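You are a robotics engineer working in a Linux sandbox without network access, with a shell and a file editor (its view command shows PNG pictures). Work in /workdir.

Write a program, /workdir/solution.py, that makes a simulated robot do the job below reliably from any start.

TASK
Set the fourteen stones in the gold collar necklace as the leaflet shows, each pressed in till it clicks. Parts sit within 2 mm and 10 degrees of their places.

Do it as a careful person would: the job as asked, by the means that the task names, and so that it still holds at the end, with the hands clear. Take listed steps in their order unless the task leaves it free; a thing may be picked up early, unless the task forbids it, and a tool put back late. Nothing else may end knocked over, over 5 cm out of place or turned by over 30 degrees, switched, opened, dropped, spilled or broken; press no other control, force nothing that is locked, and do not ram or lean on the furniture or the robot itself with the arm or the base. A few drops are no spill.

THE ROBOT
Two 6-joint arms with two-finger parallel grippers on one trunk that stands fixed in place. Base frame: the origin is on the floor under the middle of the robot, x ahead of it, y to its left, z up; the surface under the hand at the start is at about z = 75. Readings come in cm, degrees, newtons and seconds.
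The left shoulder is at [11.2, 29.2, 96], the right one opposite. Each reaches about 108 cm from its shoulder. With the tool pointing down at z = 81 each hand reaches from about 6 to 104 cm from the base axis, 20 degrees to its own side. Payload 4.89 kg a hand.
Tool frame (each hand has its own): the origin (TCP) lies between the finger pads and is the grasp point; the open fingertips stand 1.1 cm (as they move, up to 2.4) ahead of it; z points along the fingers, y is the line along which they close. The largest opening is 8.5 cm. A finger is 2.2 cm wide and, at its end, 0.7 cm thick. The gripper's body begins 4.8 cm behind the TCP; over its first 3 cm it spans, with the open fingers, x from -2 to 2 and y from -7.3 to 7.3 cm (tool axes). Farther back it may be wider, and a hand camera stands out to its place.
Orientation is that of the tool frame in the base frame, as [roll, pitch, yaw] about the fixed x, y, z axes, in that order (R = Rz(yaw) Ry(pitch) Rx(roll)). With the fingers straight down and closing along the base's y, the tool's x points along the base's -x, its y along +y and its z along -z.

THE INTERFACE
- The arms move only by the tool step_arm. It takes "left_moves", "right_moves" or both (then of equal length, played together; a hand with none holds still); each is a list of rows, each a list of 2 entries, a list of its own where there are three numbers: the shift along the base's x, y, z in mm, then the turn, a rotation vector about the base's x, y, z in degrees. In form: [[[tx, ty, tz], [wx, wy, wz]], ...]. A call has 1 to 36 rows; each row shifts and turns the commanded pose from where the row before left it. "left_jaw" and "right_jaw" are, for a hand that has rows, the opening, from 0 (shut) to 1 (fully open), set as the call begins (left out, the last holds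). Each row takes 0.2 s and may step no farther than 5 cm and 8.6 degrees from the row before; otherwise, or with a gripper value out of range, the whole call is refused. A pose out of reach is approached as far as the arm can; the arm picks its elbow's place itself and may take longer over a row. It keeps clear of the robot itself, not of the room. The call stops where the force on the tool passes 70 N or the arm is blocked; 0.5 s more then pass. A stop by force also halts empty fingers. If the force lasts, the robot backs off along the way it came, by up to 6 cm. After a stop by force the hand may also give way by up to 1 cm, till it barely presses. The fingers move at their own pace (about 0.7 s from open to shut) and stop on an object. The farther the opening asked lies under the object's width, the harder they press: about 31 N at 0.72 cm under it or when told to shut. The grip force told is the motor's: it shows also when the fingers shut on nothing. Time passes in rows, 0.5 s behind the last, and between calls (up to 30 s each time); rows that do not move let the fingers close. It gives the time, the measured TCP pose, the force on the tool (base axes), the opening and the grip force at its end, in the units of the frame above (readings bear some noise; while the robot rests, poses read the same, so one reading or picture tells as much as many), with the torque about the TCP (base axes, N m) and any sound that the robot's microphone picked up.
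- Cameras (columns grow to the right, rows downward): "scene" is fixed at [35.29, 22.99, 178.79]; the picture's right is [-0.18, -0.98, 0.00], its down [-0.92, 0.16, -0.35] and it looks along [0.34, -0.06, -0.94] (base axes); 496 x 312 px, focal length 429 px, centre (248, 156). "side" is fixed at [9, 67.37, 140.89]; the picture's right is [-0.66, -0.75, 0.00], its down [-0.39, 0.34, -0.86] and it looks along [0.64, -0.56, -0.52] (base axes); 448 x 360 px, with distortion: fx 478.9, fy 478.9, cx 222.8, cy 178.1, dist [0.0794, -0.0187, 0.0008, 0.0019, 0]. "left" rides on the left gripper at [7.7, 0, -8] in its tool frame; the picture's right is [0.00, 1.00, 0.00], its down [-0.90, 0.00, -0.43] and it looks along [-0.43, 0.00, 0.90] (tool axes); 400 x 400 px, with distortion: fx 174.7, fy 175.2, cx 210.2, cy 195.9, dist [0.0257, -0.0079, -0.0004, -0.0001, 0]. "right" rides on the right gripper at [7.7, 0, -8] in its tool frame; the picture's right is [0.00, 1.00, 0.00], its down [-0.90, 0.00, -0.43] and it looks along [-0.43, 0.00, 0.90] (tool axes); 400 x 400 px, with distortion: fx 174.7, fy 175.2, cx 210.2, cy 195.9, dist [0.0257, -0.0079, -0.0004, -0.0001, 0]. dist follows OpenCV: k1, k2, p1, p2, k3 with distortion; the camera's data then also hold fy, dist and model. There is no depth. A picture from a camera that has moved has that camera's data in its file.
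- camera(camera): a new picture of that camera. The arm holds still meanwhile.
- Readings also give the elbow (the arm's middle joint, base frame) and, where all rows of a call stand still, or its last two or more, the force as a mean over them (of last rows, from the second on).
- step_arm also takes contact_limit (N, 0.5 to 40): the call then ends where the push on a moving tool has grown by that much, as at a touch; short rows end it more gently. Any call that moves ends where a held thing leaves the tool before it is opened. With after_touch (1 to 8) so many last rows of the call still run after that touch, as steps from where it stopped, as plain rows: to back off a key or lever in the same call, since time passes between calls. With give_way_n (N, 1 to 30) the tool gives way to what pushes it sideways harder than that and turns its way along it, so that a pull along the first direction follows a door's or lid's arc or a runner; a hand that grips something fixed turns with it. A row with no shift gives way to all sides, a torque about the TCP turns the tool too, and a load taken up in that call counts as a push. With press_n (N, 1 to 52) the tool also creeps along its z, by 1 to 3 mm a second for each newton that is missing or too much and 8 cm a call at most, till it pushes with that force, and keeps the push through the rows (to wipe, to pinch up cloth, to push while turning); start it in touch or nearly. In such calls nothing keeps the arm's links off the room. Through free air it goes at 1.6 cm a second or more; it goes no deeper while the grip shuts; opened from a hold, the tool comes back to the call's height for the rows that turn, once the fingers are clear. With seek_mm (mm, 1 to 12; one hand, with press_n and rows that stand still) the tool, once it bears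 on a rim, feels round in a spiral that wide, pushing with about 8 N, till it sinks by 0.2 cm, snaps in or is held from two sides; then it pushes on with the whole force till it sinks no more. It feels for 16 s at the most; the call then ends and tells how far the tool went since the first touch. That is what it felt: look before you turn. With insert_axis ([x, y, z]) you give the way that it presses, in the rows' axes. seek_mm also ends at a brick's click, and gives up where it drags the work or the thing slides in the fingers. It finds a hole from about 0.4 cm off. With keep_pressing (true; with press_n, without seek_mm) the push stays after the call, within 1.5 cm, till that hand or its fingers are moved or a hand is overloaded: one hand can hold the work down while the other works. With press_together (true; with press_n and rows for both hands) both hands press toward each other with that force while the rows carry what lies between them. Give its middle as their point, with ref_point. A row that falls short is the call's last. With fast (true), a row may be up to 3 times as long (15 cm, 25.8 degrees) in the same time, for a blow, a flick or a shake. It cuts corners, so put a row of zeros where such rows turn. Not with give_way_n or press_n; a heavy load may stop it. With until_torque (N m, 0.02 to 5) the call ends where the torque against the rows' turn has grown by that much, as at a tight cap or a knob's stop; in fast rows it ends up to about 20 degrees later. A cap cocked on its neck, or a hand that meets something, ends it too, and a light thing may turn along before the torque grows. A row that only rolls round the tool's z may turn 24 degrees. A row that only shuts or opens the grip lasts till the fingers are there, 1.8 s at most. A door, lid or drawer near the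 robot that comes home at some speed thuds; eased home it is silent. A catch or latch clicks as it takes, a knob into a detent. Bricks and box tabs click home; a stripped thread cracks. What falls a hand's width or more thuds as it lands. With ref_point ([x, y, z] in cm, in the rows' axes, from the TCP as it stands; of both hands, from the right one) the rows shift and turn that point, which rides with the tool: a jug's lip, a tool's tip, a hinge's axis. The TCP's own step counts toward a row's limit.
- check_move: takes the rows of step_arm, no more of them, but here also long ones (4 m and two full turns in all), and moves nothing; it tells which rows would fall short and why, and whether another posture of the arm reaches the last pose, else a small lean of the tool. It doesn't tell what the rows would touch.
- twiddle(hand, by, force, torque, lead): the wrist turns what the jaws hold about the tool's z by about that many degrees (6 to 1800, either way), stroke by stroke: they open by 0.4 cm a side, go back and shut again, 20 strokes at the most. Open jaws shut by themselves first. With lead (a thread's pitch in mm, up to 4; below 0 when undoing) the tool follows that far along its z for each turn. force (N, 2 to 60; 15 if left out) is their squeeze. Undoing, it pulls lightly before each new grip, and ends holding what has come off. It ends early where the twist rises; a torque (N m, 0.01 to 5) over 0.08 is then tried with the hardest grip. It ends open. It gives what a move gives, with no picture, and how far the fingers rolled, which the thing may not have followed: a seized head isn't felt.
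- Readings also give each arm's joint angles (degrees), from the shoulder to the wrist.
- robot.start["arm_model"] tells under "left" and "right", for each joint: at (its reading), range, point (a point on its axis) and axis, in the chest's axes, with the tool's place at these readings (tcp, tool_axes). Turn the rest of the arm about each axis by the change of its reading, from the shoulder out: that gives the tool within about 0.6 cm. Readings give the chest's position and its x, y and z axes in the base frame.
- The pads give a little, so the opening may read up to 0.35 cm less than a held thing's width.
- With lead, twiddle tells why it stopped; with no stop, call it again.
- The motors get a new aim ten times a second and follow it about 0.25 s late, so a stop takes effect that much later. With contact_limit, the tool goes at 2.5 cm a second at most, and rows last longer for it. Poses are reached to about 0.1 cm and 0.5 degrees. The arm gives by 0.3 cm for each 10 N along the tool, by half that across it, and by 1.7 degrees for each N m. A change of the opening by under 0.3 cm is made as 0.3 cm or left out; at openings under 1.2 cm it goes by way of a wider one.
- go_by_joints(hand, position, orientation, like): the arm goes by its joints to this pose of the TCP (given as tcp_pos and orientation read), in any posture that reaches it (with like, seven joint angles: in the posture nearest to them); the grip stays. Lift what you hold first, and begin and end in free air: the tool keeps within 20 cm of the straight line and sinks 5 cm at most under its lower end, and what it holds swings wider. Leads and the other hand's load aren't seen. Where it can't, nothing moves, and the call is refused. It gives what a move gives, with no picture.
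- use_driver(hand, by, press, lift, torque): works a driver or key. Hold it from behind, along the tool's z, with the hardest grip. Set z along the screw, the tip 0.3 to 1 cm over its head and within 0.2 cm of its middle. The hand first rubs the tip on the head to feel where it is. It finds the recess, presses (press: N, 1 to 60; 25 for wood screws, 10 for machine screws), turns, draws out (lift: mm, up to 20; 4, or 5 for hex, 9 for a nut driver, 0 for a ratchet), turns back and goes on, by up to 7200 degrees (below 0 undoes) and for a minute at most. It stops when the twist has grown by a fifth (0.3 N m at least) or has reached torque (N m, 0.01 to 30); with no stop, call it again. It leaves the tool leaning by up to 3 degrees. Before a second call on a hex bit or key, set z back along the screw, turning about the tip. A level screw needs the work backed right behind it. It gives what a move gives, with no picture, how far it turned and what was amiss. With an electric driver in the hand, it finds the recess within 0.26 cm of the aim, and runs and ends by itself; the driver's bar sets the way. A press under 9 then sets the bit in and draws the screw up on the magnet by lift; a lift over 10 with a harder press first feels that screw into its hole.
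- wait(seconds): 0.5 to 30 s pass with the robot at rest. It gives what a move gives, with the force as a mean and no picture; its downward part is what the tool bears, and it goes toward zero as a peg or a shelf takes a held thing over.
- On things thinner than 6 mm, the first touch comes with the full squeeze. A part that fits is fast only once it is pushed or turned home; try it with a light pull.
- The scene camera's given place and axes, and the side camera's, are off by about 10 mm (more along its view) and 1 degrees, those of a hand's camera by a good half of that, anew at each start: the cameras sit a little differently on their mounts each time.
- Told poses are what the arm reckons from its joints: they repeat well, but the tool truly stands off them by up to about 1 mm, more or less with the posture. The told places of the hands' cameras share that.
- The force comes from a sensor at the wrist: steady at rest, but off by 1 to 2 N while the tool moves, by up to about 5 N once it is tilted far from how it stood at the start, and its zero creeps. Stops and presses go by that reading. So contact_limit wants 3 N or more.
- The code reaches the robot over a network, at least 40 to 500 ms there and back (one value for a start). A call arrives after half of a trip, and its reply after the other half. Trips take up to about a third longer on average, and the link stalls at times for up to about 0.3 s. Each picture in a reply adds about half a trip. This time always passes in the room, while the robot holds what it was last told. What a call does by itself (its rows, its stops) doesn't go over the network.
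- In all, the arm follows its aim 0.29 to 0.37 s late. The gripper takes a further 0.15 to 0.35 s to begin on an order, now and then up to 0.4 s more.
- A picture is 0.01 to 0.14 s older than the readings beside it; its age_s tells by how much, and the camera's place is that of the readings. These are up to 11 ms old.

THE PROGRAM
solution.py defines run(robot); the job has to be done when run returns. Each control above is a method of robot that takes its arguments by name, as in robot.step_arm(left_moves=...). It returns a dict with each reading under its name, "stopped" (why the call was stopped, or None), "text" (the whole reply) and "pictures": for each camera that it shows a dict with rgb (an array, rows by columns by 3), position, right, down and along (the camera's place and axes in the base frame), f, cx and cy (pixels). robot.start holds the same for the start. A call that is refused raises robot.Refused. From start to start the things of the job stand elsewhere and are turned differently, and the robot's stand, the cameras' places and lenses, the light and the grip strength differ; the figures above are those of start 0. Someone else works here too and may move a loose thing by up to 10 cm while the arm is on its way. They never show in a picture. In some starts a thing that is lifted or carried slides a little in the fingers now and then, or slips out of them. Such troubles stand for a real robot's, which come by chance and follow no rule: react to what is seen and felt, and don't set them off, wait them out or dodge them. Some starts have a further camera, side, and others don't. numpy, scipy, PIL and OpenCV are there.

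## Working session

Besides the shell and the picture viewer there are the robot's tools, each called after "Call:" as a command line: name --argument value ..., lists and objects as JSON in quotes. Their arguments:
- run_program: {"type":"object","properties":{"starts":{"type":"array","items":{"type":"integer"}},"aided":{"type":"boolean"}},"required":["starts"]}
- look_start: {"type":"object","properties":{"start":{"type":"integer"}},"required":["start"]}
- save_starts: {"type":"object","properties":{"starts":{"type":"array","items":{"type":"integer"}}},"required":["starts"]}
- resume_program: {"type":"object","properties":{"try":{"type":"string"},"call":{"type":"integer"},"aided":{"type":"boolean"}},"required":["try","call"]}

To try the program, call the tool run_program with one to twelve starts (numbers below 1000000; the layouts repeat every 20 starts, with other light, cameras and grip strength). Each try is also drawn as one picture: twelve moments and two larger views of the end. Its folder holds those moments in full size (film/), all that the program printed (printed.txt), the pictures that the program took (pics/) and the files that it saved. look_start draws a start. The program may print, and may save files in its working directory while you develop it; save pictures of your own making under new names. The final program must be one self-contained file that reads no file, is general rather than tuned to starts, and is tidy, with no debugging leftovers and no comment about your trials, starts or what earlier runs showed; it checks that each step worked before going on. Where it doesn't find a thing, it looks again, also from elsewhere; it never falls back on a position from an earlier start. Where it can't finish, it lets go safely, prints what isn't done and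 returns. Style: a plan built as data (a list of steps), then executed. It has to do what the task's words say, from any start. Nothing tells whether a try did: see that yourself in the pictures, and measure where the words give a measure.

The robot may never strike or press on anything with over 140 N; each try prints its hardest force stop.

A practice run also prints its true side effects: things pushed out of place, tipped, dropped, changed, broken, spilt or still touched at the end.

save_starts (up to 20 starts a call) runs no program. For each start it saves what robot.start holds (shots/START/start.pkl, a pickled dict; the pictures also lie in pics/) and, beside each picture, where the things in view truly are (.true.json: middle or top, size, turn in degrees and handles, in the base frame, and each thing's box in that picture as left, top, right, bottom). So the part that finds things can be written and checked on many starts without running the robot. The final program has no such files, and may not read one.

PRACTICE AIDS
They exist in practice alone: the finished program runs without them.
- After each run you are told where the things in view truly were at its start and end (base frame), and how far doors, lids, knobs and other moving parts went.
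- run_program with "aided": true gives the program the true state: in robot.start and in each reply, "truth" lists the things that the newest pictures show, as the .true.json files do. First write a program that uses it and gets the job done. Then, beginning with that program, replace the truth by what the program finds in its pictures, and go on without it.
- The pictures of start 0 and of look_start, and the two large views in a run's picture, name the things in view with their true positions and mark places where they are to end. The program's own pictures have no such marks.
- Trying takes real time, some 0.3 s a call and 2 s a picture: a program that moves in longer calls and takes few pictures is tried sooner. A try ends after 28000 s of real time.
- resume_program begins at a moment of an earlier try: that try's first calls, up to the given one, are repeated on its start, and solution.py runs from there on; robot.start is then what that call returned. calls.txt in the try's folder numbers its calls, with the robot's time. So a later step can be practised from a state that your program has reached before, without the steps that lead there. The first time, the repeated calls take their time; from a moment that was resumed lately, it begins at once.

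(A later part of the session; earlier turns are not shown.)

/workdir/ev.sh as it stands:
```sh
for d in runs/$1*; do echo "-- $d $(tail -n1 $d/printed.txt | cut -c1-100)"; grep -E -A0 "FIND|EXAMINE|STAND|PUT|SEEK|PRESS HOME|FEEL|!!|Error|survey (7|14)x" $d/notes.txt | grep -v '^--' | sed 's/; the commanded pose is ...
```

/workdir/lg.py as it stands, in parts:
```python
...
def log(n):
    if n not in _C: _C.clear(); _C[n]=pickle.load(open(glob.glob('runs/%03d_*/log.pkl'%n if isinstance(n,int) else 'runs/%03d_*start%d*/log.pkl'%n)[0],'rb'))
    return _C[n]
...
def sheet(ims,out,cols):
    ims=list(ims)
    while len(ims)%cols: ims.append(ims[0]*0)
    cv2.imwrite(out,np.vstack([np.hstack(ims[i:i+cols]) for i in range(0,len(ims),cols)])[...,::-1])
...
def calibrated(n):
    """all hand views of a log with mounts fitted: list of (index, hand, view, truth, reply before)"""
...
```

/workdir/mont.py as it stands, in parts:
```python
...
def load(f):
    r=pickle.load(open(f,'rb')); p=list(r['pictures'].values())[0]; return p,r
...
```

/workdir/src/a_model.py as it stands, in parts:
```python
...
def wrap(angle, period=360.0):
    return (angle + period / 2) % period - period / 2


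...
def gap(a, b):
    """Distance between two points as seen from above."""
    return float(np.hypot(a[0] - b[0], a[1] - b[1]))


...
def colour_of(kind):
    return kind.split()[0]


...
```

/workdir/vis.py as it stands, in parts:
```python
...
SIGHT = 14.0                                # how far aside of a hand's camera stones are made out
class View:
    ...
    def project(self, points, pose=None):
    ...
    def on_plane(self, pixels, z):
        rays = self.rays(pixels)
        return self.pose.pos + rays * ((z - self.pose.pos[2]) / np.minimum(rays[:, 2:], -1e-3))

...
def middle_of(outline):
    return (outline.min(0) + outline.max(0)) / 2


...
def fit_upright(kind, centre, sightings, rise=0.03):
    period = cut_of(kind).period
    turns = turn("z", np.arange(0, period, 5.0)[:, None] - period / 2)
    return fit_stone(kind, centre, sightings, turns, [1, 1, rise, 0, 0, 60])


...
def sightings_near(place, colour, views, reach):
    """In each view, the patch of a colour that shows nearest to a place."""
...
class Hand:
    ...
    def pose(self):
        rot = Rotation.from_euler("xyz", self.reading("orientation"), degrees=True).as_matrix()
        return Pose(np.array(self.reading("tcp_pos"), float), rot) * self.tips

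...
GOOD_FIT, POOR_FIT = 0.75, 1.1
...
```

Call:
run_program --starts '[11,12,13,14,15,16,17,18,19]' --aided true

```text
start 11: the program ran to its end; ended at 810 s after 382 calls; force stops 0; side effects: none; picture: runs/010_start11/film.png
truly, at the start (base frame, cm): purple oblong stone middle [61.7, -12.5, 78.1], turned -79.0 degrees; pink round stone middle [66.7, 18.5, 78.1], turned -109.0 degrees; pink round stone middle [66.7, -12.5, 78.1], turned -95.0 degrees; teal square stone middle [56.7, 18.5, 78.1], turned -57.0 degrees; teal square stone middle [51.7, -12.5, 78.1], turned -62.0 degrees; yellow round stone middle [65.2, -18.0, 78.1], turned -66.0 degrees; yellow round stone middle [61.7, 18.5, 78.1], turned -98.0 degrees; teal teardrop stone middle [54.2, 24.0, 78.1], turned -91.0 degrees; purple oval stone middle [54.2, -18.0, 78.1], turned -78.0 degrees; purple oval stone middle [65.2, 24.0, 78.1], turned -121.0 degrees; pink teardrop stone middle [51.7, 18.5, 78.1], turned -86.0 degrees; pink teardrop stone middle [59.7, -18.0, 78.1], turned -106.0 degrees; teal oval stone middle [59.7, 24.0, 78.1], turned -63.0 degrees; teal oval stone middle [56.7, -12.5, 78.1], turned -121.0 degrees; eyelet press lever middle [81.8, 60.0, 100.5], turned to -0.0 degrees (shut 0.0, open 50.0); necklace frame middle [59.4, 3.0, 77.8], turned -90.0 degrees
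truly, at the end (base frame, cm): purple oblong stone middle [55.6, 3.0, 78.3], turned -90.0 degrees; pink round stone middle [56.3, 6.6, 78.3], turned -120.0 degrees; pink round stone middle [56.3, -0.6, 78.3], turned -87.0 degrees; teal square stone middle [58.4, 9.5, 78.3], turned 1.0 degrees; teal square stone middle [58.4, -3.5, 78.3], turned -180.0 degrees; yellow round stone middle [61.3, -5.0, 78.3], turned -180.0 degrees; yellow round stone middle [61.4, 11.0, 78.3], turned 0.0 degrees; teal teardrop stone middle [51.7, 3.0, 78.3], turned -90.0 degrees; purple oval stone middle [52.2, -0.6, 78.3], turned -90.0 degrees; purple oval stone middle [52.3, 6.6, 78.3], turned -89.0 degrees; pink teardrop stone middle [53.9, 9.8, 78.3], turned -91.0 degrees; pink teardrop stone middle [53.8, -3.8, 78.3], turned -92.0 degrees; teal oval stone middle [56.3, 12.4, 78.3], turned -90.0 degrees; teal oval stone middle [56.3, -6.4, 78.3], turned -91.0 degrees; scarf middle [41.4, -54.4, 77.3], its own corners [[38.5, -57.1, 75.5], [33.5, -63.0, 79.7], [34.7, -45.8, 75.0], [44.9, -44.1, 75.0]], 23% lying open; bracelet sleeve middle [59.6, -46.5, 75.6], turned -90.0 degrees
truly, parts that move: eyelet press lever turns from 0 (shut) to 50 (open) degrees: -0 at the start, -0 to -0 on the way, -0 at the end; label printer power button slides from 0 (shut) to 2 (open) mm: -0 at the start, -0 to -0 on the way, -0 at the end
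All fourteen stones are set.

start 12: the program ran to its end; ended at 777 s after 382 calls; force stops 0; side effects: none; picture: runs/010_start12/film.png
truly, at the start (base frame, cm): purple oblong stone middle [71.7, -17.5, 78.1], turned -79.0 degrees; pink round stone middle [76.7, 13.5, 78.1], turned -109.0 degrees; pink round stone middle [76.7, -17.5, 78.1], turned -95.0 degrees; teal square stone middle [66.7, 13.5, 78.1], turned -57.0 degrees; teal square stone middle [61.7, -17.5, 78.1], turned -62.0 degrees; yellow round stone middle [75.2, -23.0, 78.1], turned -66.0 degrees; yellow round stone middle [71.7, 13.5, 78.1], turned -98.0 degrees; teal teardrop stone middle [64.2, 19.0, 78.1], turned -91.0 degrees; purple oval stone middle [64.2, -23.0, 78.1], turned -78.0 degrees; purple oval stone middle [75.2, 19.0, 78.1], turned -121.0 degrees; pink teardrop stone middle [61.7, 13.5, 78.1], turned -86.0 degrees; pink teardrop stone middle [69.7, -23.0, 78.1], turned -106.0 degrees; teal oval stone middle [69.7, 19.0, 78.1], turned -63.0 degrees; teal oval stone middle [66.7, -17.5, 78.1], turned -121.0 degrees; necklace frame middle [69.3, -2.0, 77.8], turned -90.0 degrees; necklace board middle [69.2, -2.0, 76.7], turned -90.0 degrees
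truly, at the end (base frame, cm): purple oblong stone middle [65.6, -2.0, 78.3], turned -90.0 degrees; pink round stone middle [66.4, 1.6, 78.3], turned -118.0 degrees; pink round stone middle [66.3, -5.6, 78.3], turned -91.0 degrees; teal square stone middle [68.5, 4.5, 78.3], turned 0.0 degrees; teal square stone middle [68.4, -8.4, 78.3], turned 180.0 degrees; yellow round stone middle [71.3, -10.0, 78.3], turned -180.0 degrees; yellow round stone middle [71.4, 6.0, 78.3], turned -1.0 degrees; teal teardrop stone middle [61.7, -1.9, 78.3], turned -90.0 degrees; purple oval stone middle [62.2, -5.5, 78.3], turned -91.0 degrees; purple oval stone middle [62.3, 1.6, 78.3], turned -90.0 degrees; pink teardrop stone middle [63.9, 4.9, 78.3], turned -90.0 degrees; pink teardrop stone middle [63.8, -8.8, 78.3], turned -91.0 degrees; teal oval stone middle [66.4, 7.4, 78.3], turned -89.0 degrees; teal oval stone middle [66.3, -11.4, 78.3], turned -91.0 degrees; scarf middle [51.4, -59.4, 77.3], its own corners [[48.5, -62.1, 75.5], [43.5, -68.0, 79.7], [44.7, -50.8, 75.0], [54.9, -49.1, 75.0]], 23% lying open; padded mailer middle [68.0, -37.0, 75.7], turned -88.0 degrees
truly, parts that move: label printer power button slides from 0 (shut) to 2 (open) mm: -0 at the start, -0 to -0 on the way, -0 at the end
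All fourteen stones are set.

start 13: the program ran to its end; ended at 938 s after 477 calls; force stops 0; side effects: none; picture: runs/010_start13/film.png
truly, at the start (base frame, cm): purple oblong stone middle [76.7, -17.5, 78.1], turned -79.0 degrees; pink round stone middle [81.7, 13.5, 78.1], turned -109.0 degrees; pink round stone middle [81.7, -17.5, 78.1], turned -95.0 degrees; teal square stone middle [71.7, 13.5, 78.1], turned -57.0 degrees; teal square stone middle [66.7, -17.5, 78.1], turned -62.0 degrees; yellow round stone middle [80.2, -23.0, 78.1], turned -66.0 degrees; yellow round stone middle [76.7, 13.5, 78.1], turned -98.0 degrees; teal teardrop stone middle [69.2, 19.0, 78.1], turned -91.0 degrees; purple oval stone middle [69.2, -23.0, 78.1], turned -78.0 degrees; purple oval stone middle [80.2, 19.0, 78.1], turned -121.0 degrees; pink teardrop stone middle [66.7, 13.5, 78.1], turned -86.0 degrees; pink teardrop stone middle [74.7, -23.0, 78.1], turned -106.0 degrees; teal oval stone middle [74.7, 19.0, 78.1], turned -63.0 degrees; teal oval stone middle [71.7, -17.5, 78.1], turned -121.0 degrees; order slip middle [69.5, 47.0, 75.0], turned -90.0 degrees; thank you card middle [75.0, 32.5, 75.0], turned -94.0 degrees
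truly, at the end (base frame, cm): purple oblong stone middle [70.6, -2.0, 78.3], turned -90.0 degrees; pink round stone middle [71.4, 1.6, 78.3], turned -122.0 degrees; pink round stone middle [71.3, -5.6, 78.3], turned -91.0 degrees; teal square stone middle [73.4, 4.5, 78.3], turned 0.0 degrees; teal square stone middle [73.4, -8.5, 78.3], turned 179.0 degrees; yellow round stone middle [76.4, -10.0, 78.3], turned 180.0 degrees; yellow round stone middle [76.4, 6.0, 78.3], turned 0.0 degrees; teal teardrop stone middle [66.7, -2.0, 78.3], turned -90.0 degrees; purple oval stone middle [67.3, -5.6, 78.3], turned 90.0 degrees; purple oval stone middle [67.2, 1.6, 78.3], turned -90.0 degrees; pink teardrop stone middle [68.9, 4.8, 78.3], turned -88.0 degrees; pink teardrop stone middle [68.8, -8.8, 78.3], turned -89.0 degrees; teal oval stone middle [71.4, 7.4, 78.3], turned -90.0 degrees; teal oval stone middle [71.3, -11.4, 78.3], turned -90.0 degrees; scarf middle [56.4, -59.4, 77.3], its own corners [[53.5, -62.1, 75.5], [48.5, -68.0, 79.7], [49.7, -50.8, 75.0], [59.9, -49.1, 75.0]], 23% lying open; order slip middle [69.5, 47.0, 75.0], turned -90.0 degrees
truly, parts that move: label printer power button slides from 0 (shut) to 2 (open) mm: -0 at the start, -0 to -0 on the way, -0 at the end
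All fourteen stones are set.

start 14: the program ran to its end; ended at 778 s after 376 calls; force stops 0; side effects: none; picture: runs/010_start14/film.png
truly, at the start (base frame, cm): purple oblong stone middle [66.7, -27.5, 78.1], turned -79.0 degrees; pink round stone middle [71.7, 3.5, 78.1], turned -109.0 degrees; pink round stone middle [71.7, -27.5, 78.1], turned -95.0 degrees; teal square stone middle [61.7, 3.5, 78.1], turned -57.0 degrees; teal square stone middle [56.7, -27.5, 78.1], turned -62.0 degrees; yellow round stone middle [70.2, -33.0, 78.1], turned -66.0 degrees; yellow round stone middle [66.7, 3.5, 78.1], turned -98.0 degrees; teal teardrop stone middle [59.2, 9.0, 78.1], turned -91.0 degrees; purple oval stone middle [59.2, -33.0, 78.1], turned -78.0 degrees; purple oval stone middle [70.2, 9.0, 78.1], turned -121.0 degrees; pink teardrop stone middle [56.7, 3.5, 78.1], turned -86.0 degrees; pink teardrop stone middle [64.7, -33.0, 78.1], turned -106.0 degrees; teal oval stone middle [64.7, 9.0, 78.1], turned -63.0 degrees; teal oval stone middle [61.7, -27.5, 78.1], turned -121.0 degrees; eyelet press lever middle [86.8, 45.0, 100.5], turned to -0.0 degrees (shut 0.0, open 50.0); code scanner power button middle [93.0, 8.0, 101.4], slid to -0.0 (shut 0.0, open 0.2)
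truly, at the end (base frame, cm): purple oblong stone middle [60.6, -12.0, 78.3], turned -90.0 degrees; pink round stone middle [61.4, -8.4, 78.3], turned -121.0 degrees; pink round stone middle [61.3, -15.6, 78.3], turned -76.0 degrees; teal square stone middle [63.4, -5.6, 78.3], turned 0.0 degrees; teal square stone middle [63.4, -18.5, 78.3], turned 180.0 degrees; yellow round stone middle [66.4, -20.1, 78.3], turned -180.0 degrees; yellow round stone middle [66.4, -4.0, 78.3], turned 0.0 degrees; teal teardrop stone middle [56.7, -12.0, 78.3], turned -90.0 degrees; purple oval stone middle [57.2, -15.6, 78.3], turned -91.0 degrees; purple oval stone middle [57.3, -8.4, 78.3], turned -90.0 degrees; pink teardrop stone middle [58.9, -5.2, 78.3], turned -90.0 degrees; pink teardrop stone middle [58.8, -18.9, 78.3], turned -88.0 degrees; teal oval stone middle [61.3, -2.7, 78.3], turned -90.0 degrees; teal oval stone middle [61.3, -21.4, 78.3], turned -91.0 degrees; flower brooch middle [59.0, 48.0, 75.4], turned 180.0 degrees; order slip middle [59.5, 37.0, 75.0], turned -90.0 degrees
truly, parts that move: eyelet press lever turns from 0 (shut) to 50 (open) degrees: -0 at the start, -0 to -0 on the way, -0 at the end; code scanner power button slides from 0 (shut) to 2 (open) mm: -0 at the start, -0 to -0 on the way, -0 at the end; label printer power button slides from 0 (shut) to 2 (open) mm: -0 at the start, -0 to -0 on the way, -0 at the end
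All fourteen stones are set.

start 15: the program ran to its end; ended at 778 s after 381 calls; force stops 0; side effects: none; picture: runs/010_start15/film.png
truly, at the start (base frame, cm): purple oblong stone middle [71.7, -12.5, 78.1], turned -79.0 degrees; pink round stone middle [76.7, 18.5, 78.1], turned -109.0 degrees; pink round stone middle [76.7, -12.5, 78.1], turned -95.0 degrees; teal square stone middle [66.7, 18.5, 78.1], turned -57.0 degrees; teal square stone middle [61.7, -12.5, 78.1], turned -62.0 degrees; yellow round stone middle [75.2, -18.0, 78.1], turned -66.0 degrees; yellow round stone middle [71.7, 18.5, 78.1], turned -98.0 degrees; teal teardrop stone middle [64.2, 24.0, 78.1], turned -91.0 degrees; purple oval stone middle [64.2, -18.0, 78.1], turned -78.0 degrees; purple oval stone middle [75.2, 24.0, 78.1], turned -121.0 degrees; pink teardrop stone middle [61.7, 18.5, 78.1], turned -86.0 degrees; pink teardrop stone middle [69.7, -18.0, 78.1], turned -106.0 degrees; teal oval stone middle [69.7, 24.0, 78.1], turned -63.0 degrees; teal oval stone middle [66.7, -12.5, 78.1], turned -121.0 degrees; order slip middle [64.5, 52.0, 75.0], turned -90.0 degrees; eyelet press lever middle [91.8, 60.0, 100.5], turned to -0.0 degrees (shut 0.0, open 50.0)
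truly, at the end (base frame, cm): purple oblong stone middle [65.6, 3.0, 78.3], turned -91.0 degrees; pink round stone middle [66.4, 6.6, 78.3], turned -120.0 degrees; pink round stone middle [66.3, -0.6, 78.3], turned -66.0 degrees; teal square stone middle [68.4, 9.5, 78.3], turned -1.0 degrees; teal square stone middle [68.4, -3.5, 78.3], turned 179.0 degrees; yellow round stone middle [71.4, -5.0, 78.3], turned -179.0 degrees; yellow round stone middle [71.4, 11.0, 78.3], turned 0.0 degrees; teal teardrop stone middle [61.7, 3.0, 78.3], turned -91.0 degrees; purple oval stone middle [62.2, -0.6, 78.3], turned -92.0 degrees; purple oval stone middle [62.3, 6.6, 78.3], turned -90.0 degrees; pink teardrop stone middle [63.9, 9.8, 78.3], turned -90.0 degrees; pink teardrop stone middle [63.8, -3.8, 78.3], turned -90.0 degrees; teal oval stone middle [66.3, 12.4, 78.3], turned -90.0 degrees; teal oval stone middle [66.3, -6.4, 78.3], turned -91.0 degrees; scarf middle [51.4, -54.4, 77.3], its own corners [[48.5, -57.1, 75.5], [43.5, -63.0, 79.7], [44.7, -45.8, 75.0], [54.9, -44.1, 75.0]], 23% lying open; order slip middle [64.5, 52.0, 75.0], turned -90.0 degrees
truly, parts that move: eyelet press lever turns from 0 (shut) to 50 (open) degrees: -0 at the start, -0 to -0 on the way, -0 at the end; label printer power button slides from 0 (shut) to 2 (open) mm: -0 at the start, -0 to -0 on the way, -0 at the end
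All fourteen stones are set.

start 16: the program ran to its end; ended at 803 s after 395 calls; force stops 0; side effects: none; picture: runs/010_start16/film.png
truly, at the start (base frame, cm): purple oblong stone middle [71.7, -22.5, 78.1], turned -79.0 degrees; pink round stone middle [76.7, 8.5, 78.1], turned -109.0 degrees; pink round stone middle [76.7, -22.5, 78.1], turned -95.0 degrees; teal square stone middle [66.7, 8.5, 78.1], turned -57.0 degrees; teal square stone middle [61.7, -22.5, 78.1], turned -62.0 degrees; yellow round stone middle [75.2, -28.0, 78.1], turned -66.0 degrees; yellow round stone middle [71.7, 8.5, 78.1], turned -98.0 degrees; teal teardrop stone middle [64.2, 14.0, 78.1], turned -91.0 degrees; purple oval stone middle [64.2, -28.0, 78.1], turned -78.0 degrees; purple oval stone middle [75.2, 14.0, 78.1], turned -121.0 degrees; pink teardrop stone middle [61.7, 8.5, 78.1], turned -86.0 degrees; pink teardrop stone middle [69.7, -28.0, 78.1], turned -106.0 degrees; teal oval stone middle [69.7, 14.0, 78.1], turned -63.0 degrees; teal oval stone middle [66.7, -22.5, 78.1], turned -121.0 degrees; thank you card middle [70.0, 27.5, 75.0], turned -94.0 degrees; hang tag middle [77.0, 40.0, 75.0], turned -85.0 degrees
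truly, at the end (base frame, cm): purple oblong stone middle [65.6, -7.0, 78.3], turned -90.0 degrees; pink round stone middle [66.3, -3.5, 78.3], turned -119.0 degrees; pink round stone middle [66.4, -10.6, 78.3], turned -90.0 degrees; teal square stone middle [68.4, -0.6, 78.3], turned 0.0 degrees; teal square stone middle [68.4, -13.5, 78.3], turned -180.0 degrees; yellow round stone middle [71.4, -15.1, 78.3], turned -180.0 degrees; yellow round stone middle [71.4, 1.0, 78.3], turned -1.0 degrees; teal teardrop stone middle [61.7, -7.0, 78.3], turned -92.0 degrees; purple oval stone middle [62.3, -10.6, 78.3], turned -91.0 degrees; purple oval stone middle [62.3, -3.5, 78.3], turned -87.0 degrees; pink teardrop stone middle [63.8, -0.2, 78.3], turned -92.0 degrees; pink teardrop stone middle [63.9, -13.9, 78.3], turned -92.0 degrees; teal oval stone middle [66.3, 2.3, 78.3], turned -90.0 degrees; teal oval stone middle [66.3, -16.4, 78.3], turned -90.0 degrees; order slip middle [64.5, 42.0, 75.0], turned -90.0 degrees; scarf middle [51.4, -64.4, 77.3], its own corners [[48.5, -67.1, 75.5], [43.5, -73.0, 79.7], [44.7, -55.8, 75.0], [54.8, -54.1, 75.0]], 23% lying open
truly, parts that move: label printer power button slides from 0 (shut) to 2 (open) mm: -0 at the start, -0 to -0 on the way, -0 at the end
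All fourteen stones are set.

start 17: the program ran to its end; ended at 795 s after 382 calls; force stops 0; side effects: none; picture: runs/010_start17/film.png
truly, at the start (base frame, cm): purple oblong stone middle [76.7, -7.5, 78.1], turned -79.0 degrees; pink round stone middle [81.7, 23.5, 78.1], turned -109.0 degrees; pink round stone middle [81.7, -7.5, 78.1], turned -95.0 degrees; teal square stone middle [71.7, 23.5, 78.1], turned -57.0 degrees; teal square stone middle [66.7, -7.5, 78.1], turned -62.0 degrees; yellow round stone middle [80.2, -13.0, 78.1], turned -66.0 degrees; yellow round stone middle [76.7, 23.5, 78.1], turned -98.0 degrees; teal teardrop stone middle [69.2, 29.0, 78.1], turned -90.0 degrees; purple oval stone middle [69.2, -13.0, 78.1], turned -78.0 degrees; purple oval stone middle [80.2, 29.0, 78.1], turned -121.0 degrees; pink teardrop stone middle [66.7, 23.5, 78.1], turned -86.0 degrees; pink teardrop stone middle [74.7, -13.0, 78.1], turned -106.0 degrees; teal oval stone middle [74.7, 29.0, 78.1], turned -63.0 degrees; teal oval stone middle [71.7, -7.5, 78.1], turned -121.0 degrees; thank you card middle [75.0, 42.5, 75.0], turned -94.0 degrees; order slip middle [69.5, 57.0, 75.0], turned -90.0 degrees
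truly, at the end (base frame, cm): purple oblong stone middle [70.6, 8.1, 78.3], turned -90.0 degrees; pink round stone middle [71.4, 11.6, 78.3], turned -121.0 degrees; pink round stone middle [71.4, 4.5, 78.3], turned -86.0 degrees; teal square stone middle [73.4, 14.5, 78.3], turned 0.0 degrees; teal square stone middle [73.4, 1.6, 78.3], turned 180.0 degrees; yellow round stone middle [76.4, 0.0, 78.3], turned -178.0 degrees; yellow round stone middle [76.4, 16.1, 78.3], turned 1.0 degrees; teal teardrop stone middle [66.7, 8.1, 78.3], turned -90.0 degrees; purple oval stone middle [67.3, 4.5, 78.3], turned -91.0 degrees; purple oval stone middle [67.3, 11.6, 78.3], turned -90.0 degrees; pink teardrop stone middle [68.9, 14.9, 78.3], turned -91.0 degrees; pink teardrop stone middle [68.8, 1.2, 78.3], turned -91.0 degrees; teal oval stone middle [71.4, 17.4, 78.3], turned -90.0 degrees; teal oval stone middle [71.3, -1.3, 78.3], turned -92.0 degrees; scarf middle [56.5, -49.3, 77.3], its own corners [[53.5, -52.0, 75.5], [48.5, -58.0, 79.7], [49.7, -40.8, 75.0], [59.9, -39.0, 75.0]], 23% lying open; bracelet sleeve middle [74.6, -41.5, 75.6], turned -90.0 degrees
truly, parts that move: label printer power button slides from 0 (shut) to 2 (open) mm: -0 at the start, -0 to -0 on the way, -0 at the end
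All fourteen stones are set.

start 18: the program ran to its end; ended at 1137 s after 529 calls; force stops 0; side effects: none; picture: runs/010_start18/film.png
truly, at the start (base frame, cm): purple oblong stone middle [71.7, -12.5, 78.1], turned -79.0 degrees; pink round stone middle [76.7, 18.5, 78.1], turned -109.0 degrees; pink round stone middle [76.7, -12.5, 78.1], turned -95.0 degrees; teal square stone middle [66.7, 18.5, 78.1], turned -57.0 degrees; teal square stone middle [61.7, -12.5, 78.1], turned -62.0 degrees; yellow round stone middle [75.2, -18.0, 78.1], turned -66.0 degrees; yellow round stone middle [71.7, 18.5, 78.1], turned -98.0 degrees; teal teardrop stone middle [64.2, 24.0, 78.1], turned -91.0 degrees; purple oval stone middle [64.2, -18.0, 78.1], turned -78.0 degrees; purple oval stone middle [75.2, 24.0, 78.1], turned -121.0 degrees; pink teardrop stone middle [61.7, 18.5, 78.1], turned -86.0 degrees; pink teardrop stone middle [69.7, -18.0, 78.1], turned -106.0 degrees; teal oval stone middle [69.7, 24.0, 78.1], turned -63.0 degrees; teal oval stone middle [66.7, -12.5, 78.1], turned -121.0 degrees; necklace frame middle [69.4, 3.0, 77.8], turned -90.0 degrees; necklace board middle [69.2, 3.0, 76.7], turned -90.0 degrees
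truly, at the end (base frame, cm): purple oblong stone middle [65.6, 3.0, 78.3], turned -91.0 degrees; pink round stone middle [66.4, 6.6, 78.3], turned -120.0 degrees; pink round stone middle [66.3, -0.6, 78.3], turned -89.0 degrees; teal square stone middle [68.4, 9.5, 78.3], turned 180.0 degrees; teal square stone middle [68.4, -3.5, 78.3], turned 179.0 degrees; yellow round stone middle [71.4, -5.0, 78.3], turned -179.0 degrees; yellow round stone middle [71.4, 11.0, 78.3], turned 1.0 degrees; teal teardrop stone middle [61.7, 3.0, 78.3], turned -92.0 degrees; purple oval stone middle [62.2, -0.5, 78.3], turned -94.0 degrees; purple oval stone middle [62.2, 6.6, 78.3], turned -89.0 degrees; pink teardrop stone middle [63.9, 9.8, 78.3], turned -91.0 degrees; pink teardrop stone middle [63.8, -3.8, 78.3], turned -89.0 degrees; teal oval stone middle [66.4, 12.4, 78.3], turned -90.0 degrees; teal oval stone middle [66.3, -6.4, 78.3], turned -91.0 degrees; scarf middle [51.4, -54.4, 77.3], its own corners [[48.5, -57.1, 75.5], [43.5, -63.0, 79.7], [44.7, -45.8, 75.0], [54.9, -44.1, 75.0]], 23% lying open; order slip middle [64.5, 52.0, 75.0], turned -90.0 degrees
truly, parts that move: label printer power button slides from 0 (shut) to 2 (open) mm: -0 at the start, -0 to -0 on the way, -0 at the end; label printer print button slides from 0 (shut) to 2 (open) mm: -0 at the start, -0 to -0 on the way, -0 at the end
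All fourteen stones are set.

start 19: the program ran to its end; ended at 743 s after 381 calls; force stops 0; side effects: none; picture: runs/010_start19/film.png
truly, at the start (base frame, cm): purple oblong stone middle [71.7, -22.5, 78.1], turned -79.0 degrees; pink round stone middle [76.7, 8.5, 78.1], turned -109.0 degrees; pink round stone middle [76.7, -22.5, 78.1], turned -95.0 degrees; teal square stone middle [66.7, 8.5, 78.1], turned -57.0 degrees; teal square stone middle [61.7, -22.5, 78.1], turned -62.0 degrees; yellow round stone middle [75.2, -28.0, 78.1], turned -66.0 degrees; yellow round stone middle [71.7, 8.5, 78.1], turned -98.0 degrees; teal teardrop stone middle [64.2, 14.0, 78.1], turned -91.0 degrees; purple oval stone middle [64.2, -28.0, 78.1], turned -78.0 degrees; purple oval stone middle [75.2, 14.0, 78.1], turned -121.0 degrees; pink teardrop stone middle [61.7, 8.5, 78.1], turned -86.0 degrees; pink teardrop stone middle [69.7, -28.0, 78.1], turned -106.0 degrees; teal oval stone middle [69.7, 14.0, 78.1], turned -63.0 degrees; teal oval stone middle [66.7, -22.5, 78.1], turned -121.0 degrees; thank you card middle [70.0, 27.5, 75.0], turned -94.0 degrees; necklace frame middle [69.3, -7.0, 77.8], turned -90.0 degrees
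truly, at the end (base frame, cm): purple oblong stone middle [65.6, -7.0, 78.3], turned -90.0 degrees; pink round stone middle [66.3, -3.4, 78.3], turned -119.0 degrees; pink round stone middle [66.3, -10.6, 78.3], turned -90.0 degrees; teal square stone middle [68.4, -0.6, 78.3], turned 0.0 degrees; teal square stone middle [68.4, -13.5, 78.3], turned -180.0 degrees; yellow round stone middle [71.4, -15.0, 78.3], turned -179.0 degrees; yellow round stone middle [71.4, 1.0, 78.3], turned -1.0 degrees; teal teardrop stone middle [61.7, -7.0, 78.3], turned -89.0 degrees; purple oval stone middle [62.2, -10.6, 78.3], turned -91.0 degrees; purple oval stone middle [62.2, -3.4, 78.3], turned -89.0 degrees; pink teardrop stone middle [63.8, -0.2, 78.3], turned -90.0 degrees; pink teardrop stone middle [63.8, -13.8, 78.3], turned -93.0 degrees; teal oval stone middle [66.3, 2.4, 78.3], turned -89.0 degrees; teal oval stone middle [66.3, -16.4, 78.3], turned -90.0 degrees; order slip middle [64.5, 42.0, 75.0], turned -90.0 degrees; scarf middle [51.4, -64.4, 77.3], its own corners [[48.5, -67.1, 75.5], [43.5, -73.0, 79.7], [44.7, -55.8, 75.0], [54.8, -54.1, 75.0]], 23% lying open
truly, parts that move: label printer power button slides from 0 (shut) to 2 (open) mm: -0 at the start, -0 to -0 on the way, -0 at the end
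All fourteen stones are set.
```

```bash
cd /workdir && sh ev.sh 010 | grep -v "PRESS HOME <.* 0.17 y" ; for d in runs/010*; do grep "PRESS HOME <.* 0.17 y" $d/notes.txt | awk '{printf "%s/%s ", $(NF-1), $NF}'; echo; done
```

```text
-- runs/010_start11 All fourteen stones are set.
64 !!  8 (right hand): it sank and bears again, or is held from two sides snap
64 SEEK <55.67 3.03 78.18 y-0.1 t1.1> 1
-- runs/010_start12 All fourteen stones are set.
-- runs/010_start13 All fourteen stones are set.
155 !!  6 (right hand): the held thing left the tool None
155 FIND purple oval [67.20 -7.27 77.62]
167 EXAMINE 5 {purple oval <67.32 -11.27 77.92 y54.4 t0.0> m0.25 true [67.4, -11.2, 78.1] y-125 t180} <67.32 -11.27 78.62 y-125.6 t180.0> 0.25 board 77.62
167 STAND UP {purple oval <67.32 -11.27 78.62 y-125.6 t180.0> m0.25 true [67.4, -11.2, 78.1] y-125 t180} 0.40 0.55 put 0.00 180.00
175 PUT <67.14 -20.12 77.94 y-110.6 t0.0> [0.04 -0.02 0.03] True (-0.20 -0.10 0.70)
177 FIND purple oval [67.17 -20.13 77.62]
189 EXAMINE 5 {purple oval <67.13 -20.12 77.90 y59.6 t0.0> m0.25 true [67.2, -20.0, 78.1] y-120 t180} <67.13 -20.12 78.60 y-120.4 t180.0> 0.25 board 77.62
189 STAND UP {purple oval <67.13 -20.12 78.60 y-120.4 t180.0> m0.25 true [67.2, -20.0, 78.1] y-120 t180} 1.50 2.14 put -30.00 90.00
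197 PUT <66.75 -21.28 78.32 y59.6 t30.0> [0.01 -0.03 0.01] True (0.40 1.60 -0.60)
199 FIND purple oval [66.78 -21.31 77.62]
211 EXAMINE 5 {purple oval <65.51 -20.52 78.41 y28.6 t88.7> m0.36 true [65.9, -20.0, 78.4] y-119 t90} <65.93 -19.82 78.31 y-1.4 t86.8> 0.59 board 77.62
211 STAND UP {purple oval <65.51 -20.52 78.41 y28.6 t88.7> m0.36 true [65.9, -20.0, 78.4] y-119 t90} 1.50 0.21 put -10.00 23.72
219 PUT <66.73 -21.33 78.01 y60.3 t10.0> [-0.00 0.07 -0.02] True (0.10 0.00 0.40)
221 FIND purple oval [66.74 -21.25 77.62]
233 EXAMINE 5 {purple oval <66.91 -20.89 77.67 y-30.7 t0.0> m0.31 true [67.0, -20.8, 78.1] y149 t0} <66.91 -20.89 78.37 y149.3 t180.0> 0.31 board 77.62
-- runs/010_start14 All fourteen stones are set.
-- runs/010_start15 All fourteen stones are set.
-- runs/010_start16 All fourteen stones are set.
114 !! None pop
166 !!  8 (right hand): it sank and bears again, or is held from two sides snap
166 SEEK <62.20 -10.65 78.26 y-9.2 t0.8> 1
200 !! None pop
-- runs/010_start17 All fourteen stones are set.
-- runs/010_start18 All fourteen stones are set.
93 !!  8 (left hand): the held thing left the tool None
93 FIND teal square [68.08 11.13 77.58]
105 EXAMINE 5 {teal square <67.44 13.90 77.90 y-27.6 t0.0> m0.22 true [67.5, 13.9, 78.1] y-28 t180} <67.44 13.90 78.60 y152.4 t180.0> 0.22 board 77.58
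105 STAND UP {teal square <67.44 13.90 78.60 y152.4 t180.0> m0.22 true [67.5, 13.9, 78.1] y-28 t180} 0.40 0.55 put 0.00 180.00
113 PUT <75.60 15.23 77.90 y-117.7 t0.0> [0.00 -0.06 0.04] True (0.10 0.00 -0.10)
115 FIND teal square [75.61 15.17 77.58]
127 EXAMINE 5 {teal square <75.22 14.56 77.91 y-28.1 t0.0> m0.23 true [75.3, 14.5, 78.1] y-28 t180} <75.22 14.56 78.61 y151.9 t180.0> 0.23 board 77.58
127 STAND UP {teal square <75.22 14.56 78.61 y151.9 t180.0> m0.23 true [75.3, 14.5, 78.1] y-28 t180} 1.50 2.01 put -30.00 90.00
135 PUT <75.47 14.94 78.26 y-118.5 t30.0> [-0.06 -0.02 0.03] True (0.00 1.60 0.10)
137 FIND teal square [75.42 14.96 77.58]
149 EXAMINE 5 {teal square <75.32 14.92 78.40 y-119.7 t89.5> m0.32 true [75.1, 14.5, 78.4] y-30 t90} <74.88 14.18 78.51 y60.9 t92.0> 0.52 board 77.58
149 STAND UP {teal square <75.32 14.92 78.40 y-119.7 t89.5> m0.32 true [75.1, 14.5, 78.4] y-30 t90} 1.50 0.22 put -10.00 29.52
156 PUT <75.63 15.69 77.95 y-119.6 t10.0> [0.05 -0.07 0.07] True (-1.20 1.10 2.20)
158 FIND teal square [75.64 15.66 77.58]
170 EXAMINE 5 {teal square <75.39 15.29 77.63 y-29.2 t0.0> m0.20 true [75.4, 15.2, 78.1] y151 t0} <75.39 15.29 78.33 y150.8 t180.0> 0.20 board 77.58
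230 !!  8 (right hand): it sank and bears again, or is held from two sides snap
230 SEEK <71.20 -5.14 78.16 y-106.0 t2.1> 1
258 !!  8 (left hand): the held thing left the tool None
258 FIND purple oval [63.28 8.40 77.58]
270 EXAMINE 5 {purple oval <66.31 12.52 78.07 y-10.6 t0.0> m0.23 true [66.4, 12.5, 78.3] y171 t180} <66.31 12.52 78.77 y169.4 t180.0> 0.23 board 77.58
270 STAND UP {purple oval <66.31 12.52 78.07 y-10.6 t0.0> m0.23 true [66.4, 12.5, 78.3] y171 t180} 0.40 -0.25 put 0.00 0.00
277 PUT <69.41 17.32 77.88 y-100.4 t0.0> [0.01 0.04 0.27] True (0.50 1.50 4.30)
279 FIND purple oval [69.31 17.34 77.58]
291 EXAMINE 5 {purple oval <69.22 16.65 77.87 y-9.9 t0.0> m0.22 true [69.3, 16.6, 78.1] y171 t180} <69.22 16.65 78.57 y170.1 t180.0> 0.22 board 77.58
291 STAND UP {purple oval <69.22 16.65 78.57 y170.1 t180.0> m0.22 true [69.3, 16.6, 78.1] y171 t180} 1.50 2.14 put -30.00 90.00
299 !!  4 (left hand): the held thing left the tool None
299 PUT <69.15 15.75 78.23 y80.1 t30.0> [-0.06 -0.03 -0.01] False (-1.00 -0.80 1.30)
301 FIND purple oval [69.12 15.72 77.58]
313 EXAMINE 5 {purple oval <70.17 20.61 77.64 y-3.6 t0.0> m0.29 true [70.2, 20.6, 78.1] y-3 t0} <70.17 20.61 78.34 y176.4 t180.0> 0.29 board 77.58
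-- runs/010_start19 All fourteen stones are set.
65 !! None pop
1.31/1 1.19/0 1.19/0 1.18/0 1.19/0 1.20/0 1.19/0 1.19/0 1.19/0 1.21/0 1.18/0 1.20/0 1.20/0 1.19/0 1.19/0 
1.19/0 1.20/0 1.17/0 1.14/0 1.16/0 1.19/0 1.19/0 1.19/0 1.18/0 1.17/0 1.17/0 1.17/0 1.19/0 1.17/0 
1.29/1 1.16/0 1.16/0 1.19/0 1.19/0 1.19/0 1.17/0 1.18/0 1.14/0 1.17/0 1.19/0 1.18/0 1.19/0 1.17/0 1.16/0 
1.15/0 1.15/0 1.16/0 1.16/0 1.16/0 1.16/0 1.15/0 1.17/0 1.14/0 1.17/0 1.15/0 1.15/0 1.13/0 1.17/0 
1.16/0 1.15/0 1.17/0 1.16/0 1.17/0 1.17/0 1.17/0 1.17/0 1.17/0 1.16/0 1.17/0 1.17/0 1.19/0 1.17/0 
1.30/1 1.29/1 1.15/0 1.15/0 1.18/0 1.17/0 1.19/0 1.16/0 1.16/0 1.17/0 1.18/0 1.19/0 1.17/0 1.18/0 1.16/0 1.16/0 
1.15/0 1.15/0 1.14/0 1.15/0 1.15/0 1.19/0 1.18/0 1.17/0 1.15/0 1.15/0 1.15/0 1.15/0 1.18/0 1.18/0 
1.15/0 1.15/0 1.16/0 1.15/0 1.16/0 1.17/0 1.15/0 1.17/0 1.16/0 1.17/0 1.15/0 1.16/0 1.16/0 1.18/0 
1.16/0 1.15/0 1.20/0 1.20/0 1.19/0 1.17/0 1.15/0 1.17/0 1.18/0 1.20/0 1.18/0 1.18/0 1.15/0 1.16/0 
```

View /workdir/runs/010_start18/film.png

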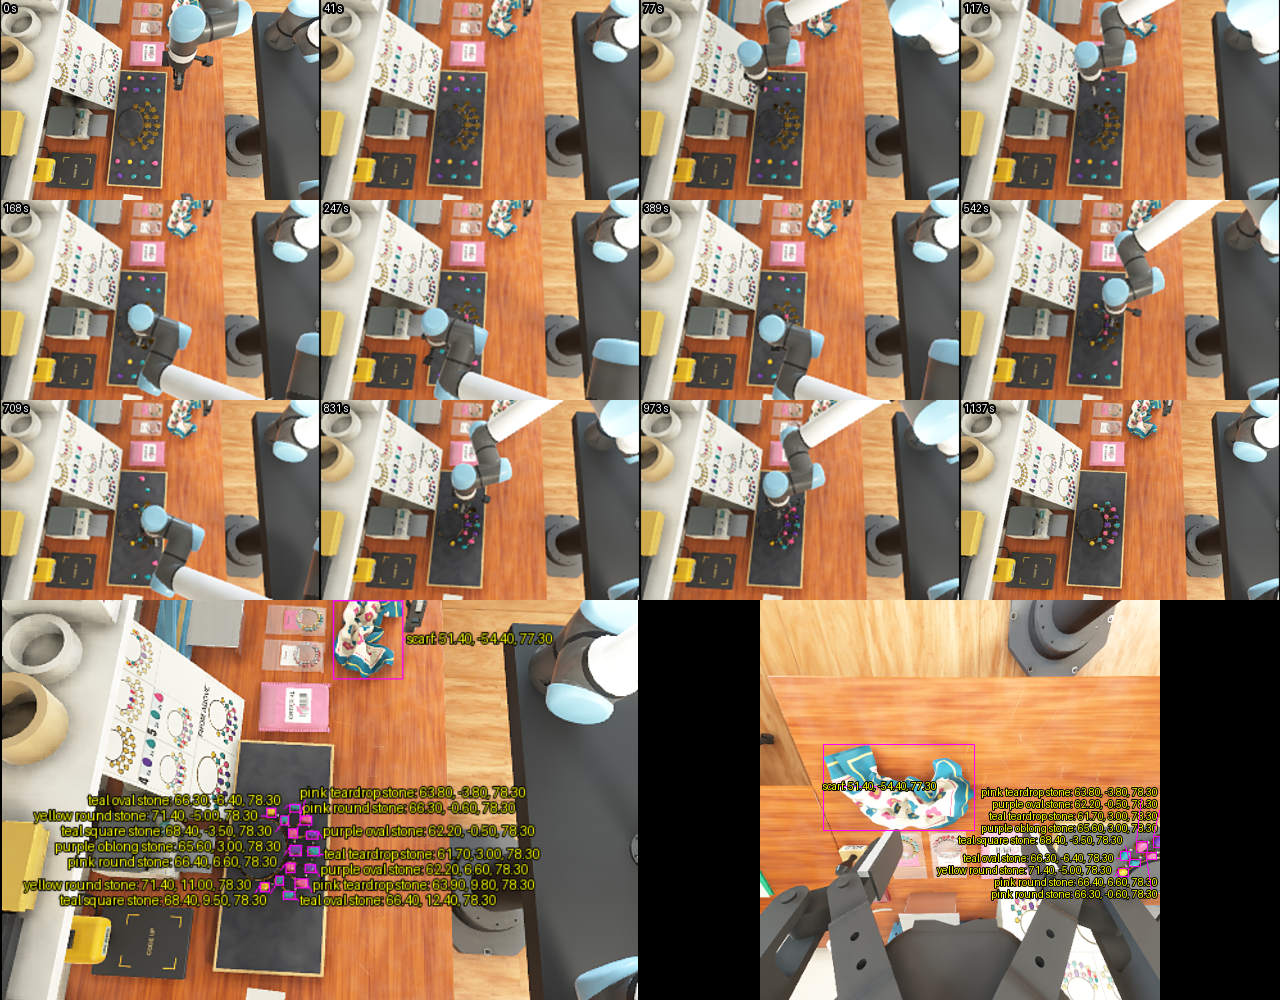

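```bash
cd /workdir && for d in runs/009* runs/010*; do echo "-- $d"; awk '/== set/{r=($0~/round/)} r&&/ stone \{/{printf "%s %s %s true %s | ", $3,$8,$10,$(NF-4)} r&&/ take /{printf "w %s f %s ", $12,$13} r&&/ held /{print "held w", $6}' $d/notes.txt; done
```

```text
-- runs/009_start10
{pink y-4.1 m0.12 true y-5 | w 2.74 f 1.73 held w 1.73
{pink y9.5 m0.12 true y-19 | w 2.74 f 1.76 held w 1.76
{yellow y-8.1 m0.10 true y-8 | w 2.74 f 1.73 held w 1.73
{yellow y-6.4 m0.08 true y24 | w 2.74 f 1.73 held w 1.73
w 2.74 f 1.73 held w 1.73
-- runs/009_start3
{pink y-3.1 m0.12 true y-5 | w 2.74 f 1.73 held w 1.73
{pink y-17.8 m0.21 true y-19 | w 2.74 f 1.73 held w 1.73
{yellow y-6.5 m0.22 true y-8 | w 2.74 f 1.73 held w 1.73
{yellow y-4.6 m0.11 true y24 | w 2.74 f 1.73 held w 1.73
-- runs/009_start4
{pink y-1.6 m0.16 true y-5 | w 2.74 f 1.77 held w 1.77
{pink y-18.6 m0.15 true y-19 | w 2.74 f 1.72 held w 1.72
{yellow y-7.3 m0.11 true y-8 | w 2.74 f 1.72 held w 1.72
{yellow y-4.2 m0.19 true y24 | w 2.74 f 1.77 held w 1.77
-- runs/009_start9
{pink y-4.9 m0.13 true y-5 | w 2.74 f 1.73 held w 1.73
{pink y5.3 m0.23 true y-19 | w 2.74 f 1.77 held w 1.77
{yellow y-5.5 m0.21 true y-8 | w 2.74 f 1.77 held w 1.77
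{yellow y-7.2 m0.13 true y24 | w 2.74 f 1.73 held w 1.73
-- runs/010_start11
{pink y-8.2 m0.20 true y-5 | w 2.74 f 1.76 held w 1.76
{pink y11.6 m0.13 true y-19 | w 2.74 f 1.71 held w 1.71
{yellow y-8.8 m0.09 true y-8 | w 2.74 f 1.76 held w 1.76
{yellow y-6.4 m0.23 true y24 | w 2.74 f 1.71 held w 1.71
-- runs/010_start12
{pink y-2.7 m0.12 true y-5 | w 2.74 f 1.73 held w 1.73
{pink y8.2 m0.13 true y-19 | w 2.74 f 1.76 held w 1.76
{yellow y-6.0 m0.15 true y-8 | w 2.74 f 1.76 held w 1.76
{yellow y-6.3 m0.09 true y24 | w 2.74 f 1.73 held w 1.73
-- runs/010_start13
{pink y-2.5 m0.12 true y-5 | w 2.74 f 1.73 held w 1.73
{pink y13.1 m0.09 true y-19 | w 2.74 f 1.75 held w 1.75
{yellow y-7.5 m0.11 true y-8 | w 2.74 f 1.73 held w 1.73
{yellow y-5.9 m0.12 true y24 | w 2.74 f 1.73 held w 1.73
-- runs/010_start14
{pink y-18.8 m0.21 true y-5 | w 2.74 f 1.79 held w 1.79
{pink y12.2 m0.13 true y-19 | w 2.74 f 1.71 held w 1.71
{yellow y-6.8 m0.12 true y-8 | w 2.74 f 1.71 held w 1.71
{yellow y-8.7 m0.18 true y24 | w 2.74 f 1.71 held w 1.71
-- runs/010_start15
{pink y1.0 m0.19 true y-5 | w 2.74 f 1.76 held w 1.76
{pink y10.6 m0.15 true y-19 | w 2.74 f 1.72 held w 1.72
{yellow y-7.9 m0.10 true y-8 | w 2.74 f 1.72 held w 1.72
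{yellow y-8.3 m0.19 true y24 | w 2.74 f 1.76 held w 1.76
-- runs/010_start16
{pink y-3.8 m0.12 true y-5 | w 2.74 f 1.72 held w 1.72
{pink y9.9 m0.27 true y-19 | w 2.74 f 1.76 held w 1.72
{yellow y-4.8 m0.25 true y-8 | w 2.74 f 1.76 held w 1.76
{yellow y-4.7 m0.11 true y24 | w 2.74 f 1.72 held w 1.72
-- runs/010_start17
{pink y-9.4 m0.19 true y-5 | w 2.74 f 1.76 held w 1.76
{pink y-17.3 m0.11 true y-19 | w 2.74 f 1.76 held w 1.76
{yellow y-7.9 m0.13 true y-8 | w 2.74 f 1.72 held w 1.72
{yellow y-8.3 m0.20 true y24 | w 2.74 f 1.76 held w 1.76
-- runs/010_start18
{pink y-6.8 m0.23 true y-5 | w 2.74 f 1.77 held w 1.77
{pink y10.9 m0.12 true y-19 | w 2.74 f 1.72 held w 1.72
{yellow y-8.9 m0.14 true y-8 | w 2.74 f 1.77 held w 1.77
{yellow y19.6 m0.24 true y24 | w 2.74 f 1.77 held w 1.77
held w 8
-- runs/010_start19
{pink y-4.6 m0.12 true y-5 | w 2.74 f 1.70 held w 1.70
{pink y9.5 m0.15 true y-19 | w 2.74 f 1.78 held w 1.78
{yellow y-5.8 m0.17 true y-8 | w 2.74 f 1.78 held w 1.78
{yellow y-8.3 m0.10 true y24 | w 2.74 f 1.78 held w 1.78
```

```bash
cd /workdir && cat > t13.py <<'E'
from lg import *
import sys
cases=[]
for n in [(10,s) for s in range(11,20)]+[(9,3),(9,4),(9,9),(9,10)]:
    V,N=calibrated(n)
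    T0=[t for t in log(n)[0]['truth'] if 'round stone' in t['name']]
    for i,h,v,T in V[:34]:
        z=N[h][1].pos[2]
        for k,t0 in enumerate(T0):
            if not any(t['name']==t0['name'] and gap(t['centre'],t0['centre'])<.15 for t in T): continue
            c=np.array(t0['centre']); kind=t0['name'][:-6]
            if gap(c,v.pose.pos)>SIGHT: continue
            S=sightings_near(c,colour_of(kind),[v],.7)
            if not S: continue
            s=fit_upright(kind,v.on_plane(middle_of(S[0][1]),z+.5)[0],S)
            if s.misfit<GOOD_FIT:
                w=copy.copy(v); w.rgb=v.rgb.astype(np.float16)
                cases.append((n,k,i,w,s,wrap(t0['yaw']+90,30)))
pickle.dump(cases,open('rounds.pkl','wb'))
import itertools
for key,g in itertools.groupby(sorted(cases,key=lambda c:(c[1],c[0])),key=lambda c:(c[1],c[0])):
    g=list(g); print(key,g[0][4].kind,g[0][5],' '.join('%d'%round(wrap(c[4].pose.yaw-c[5],30)) for c in g))
E
time OMP_NUM_THREADS=1 python3 t13.py
```

```text
(0, (9, 3)) pink round 11.0 5 1
(0, (9, 4)) pink round 11.0 2 0
(0, (9, 9)) pink round 11.0 5 -6
(0, (9, 10)) pink round 11.0 1 -1
(0, (10, 11)) pink round 11.0 0 1
(0, (10, 12)) pink round 11.0 2 -3
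(0, (10, 13)) pink round 11.0 1 2
(0, (10, 14)) pink round 11.0 4 1
(0, (10, 15)) pink round 11.0 1 0
(0, (10, 16)) pink round 11.0 5 -1
(0, (10, 17)) pink round 11.0 5 2
(0, (10, 18)) pink round 11.0 0 0
(0, (10, 19)) pink round 11.0 3 -1
(1, (9, 3)) pink round -5.0 -10 2
(1, (9, 4)) pink round -5.0 -10 3
(1, (9, 9)) pink round -5.0 -2 0
(1, (9, 10)) pink round -5.0 -5 1
(1, (10, 11)) pink round -5.0 -7 -3
(1, (10, 12)) pink round -5.0 0 2
(1, (10, 13)) pink round -5.0 8 3
(1, (10, 14)) pink round -5.0 -5 -14
(1, (10, 15)) pink round -5.0 -8 6
(1, (10, 16)) pink round -5.0 3 1
(1, (10, 17)) pink round -5.0 11 -4
(1, (10, 18)) pink round -5.0 -13 -3
(1, (10, 19)) pink round -5.0 -10 0
(2, (9, 3)) yellow round -6.0 1 0 -5 1
(2, (9, 4)) yellow round -6.0 -6 -1 13 2
(2, (9, 9)) yellow round -6.0 2 0 -4 -1
(2, (9, 10)) yellow round -6.0 -7 1 -5 0 -2 -6 -1
(2, (10, 11)) yellow round -6.0 -4 0 -7 -2
(2, (10, 12)) yellow round -6.0 3 0 -3 0
(2, (10, 13)) yellow round -6.0 1 1 -3 0
(2, (10, 14)) yellow round -6.0 -4 0 4 -3
(2, (10, 15)) yellow round -6.0 -4 -1 -8 -2
(2, (10, 16)) yellow round -6.0 2 1 2 1
(2, (10, 17)) yellow round -6.0 -9 0 0 -2
(2, (10, 18)) yellow round -6.0 9 -5 10
(2, (10, 19)) yellow round -6.0 1 -1 11 -2
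(3, (9, 3)) yellow round -8.0 9 1 1
(3, (9, 4)) yellow round -8.0 1 2 -4 1
(3, (9, 9)) yellow round -8.0 -4 3 2
(3, (9, 10)) yellow round -8.0 3 0 0
(3, (10, 11)) yellow round -8.0 1 0 -1
(3, (10, 12)) yellow round -8.0 2 1 12 2
(3, (10, 13)) yellow round -8.0 1 0 -2 1
(3, (10, 14)) yellow round -8.0 1 -1 1
(3, (10, 15)) yellow round -8.0 1 -1 0
(3, (10, 16)) yellow round -8.0 -2 4 3
(3, (10, 17)) yellow round -8.0 2 1 0
(3, (10, 18)) yellow round -8.0 -1 0 2 -2 1 3 5 1 0 0 -1 -1 4 -1 2 0
(3, (10, 19)) yellow round -8.0 2 2 2
real	1m7.107s
user	1m5.377s
sys	0m1.373s
```

```bash
cd /workdir && cat > t14.py <<'E'
from lg import *
C=pickle.load(open('rounds.pkl','rb'))
last={}
for c in C: last[(c[1],c[0])]=c
ims=[]
for key in [(1,(10,14)),(1,(10,15)),(1,(10,17)),(1,(10,12)),(0,(10,14)),(0,(9,9)),(2,(10,14)),(3,(10,16))]:
    n,k,i,v,s,t=last[key]; v.rgb=v.rgb.astype(np.float32)
    m=middle_of(v.project(s.corners)).astype(int)-20
    im=cv2.resize(v.rgb[m[1]:m[1]+40,m[0]:m[0]+40],None,fx=6,fy=6,interpolation=cv2.INTER_CUBIC).clip(0,255).astype(np.uint8)
    cv2.putText(im,'%s %d'%(key,wrap(s.pose.yaw-t,30)),(2,12),0,.45,(255,255,255)); ims.append(im)
sheet(ims,'v/a.png',4)
E
python3 t14.py
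```

```text
(no output)
```

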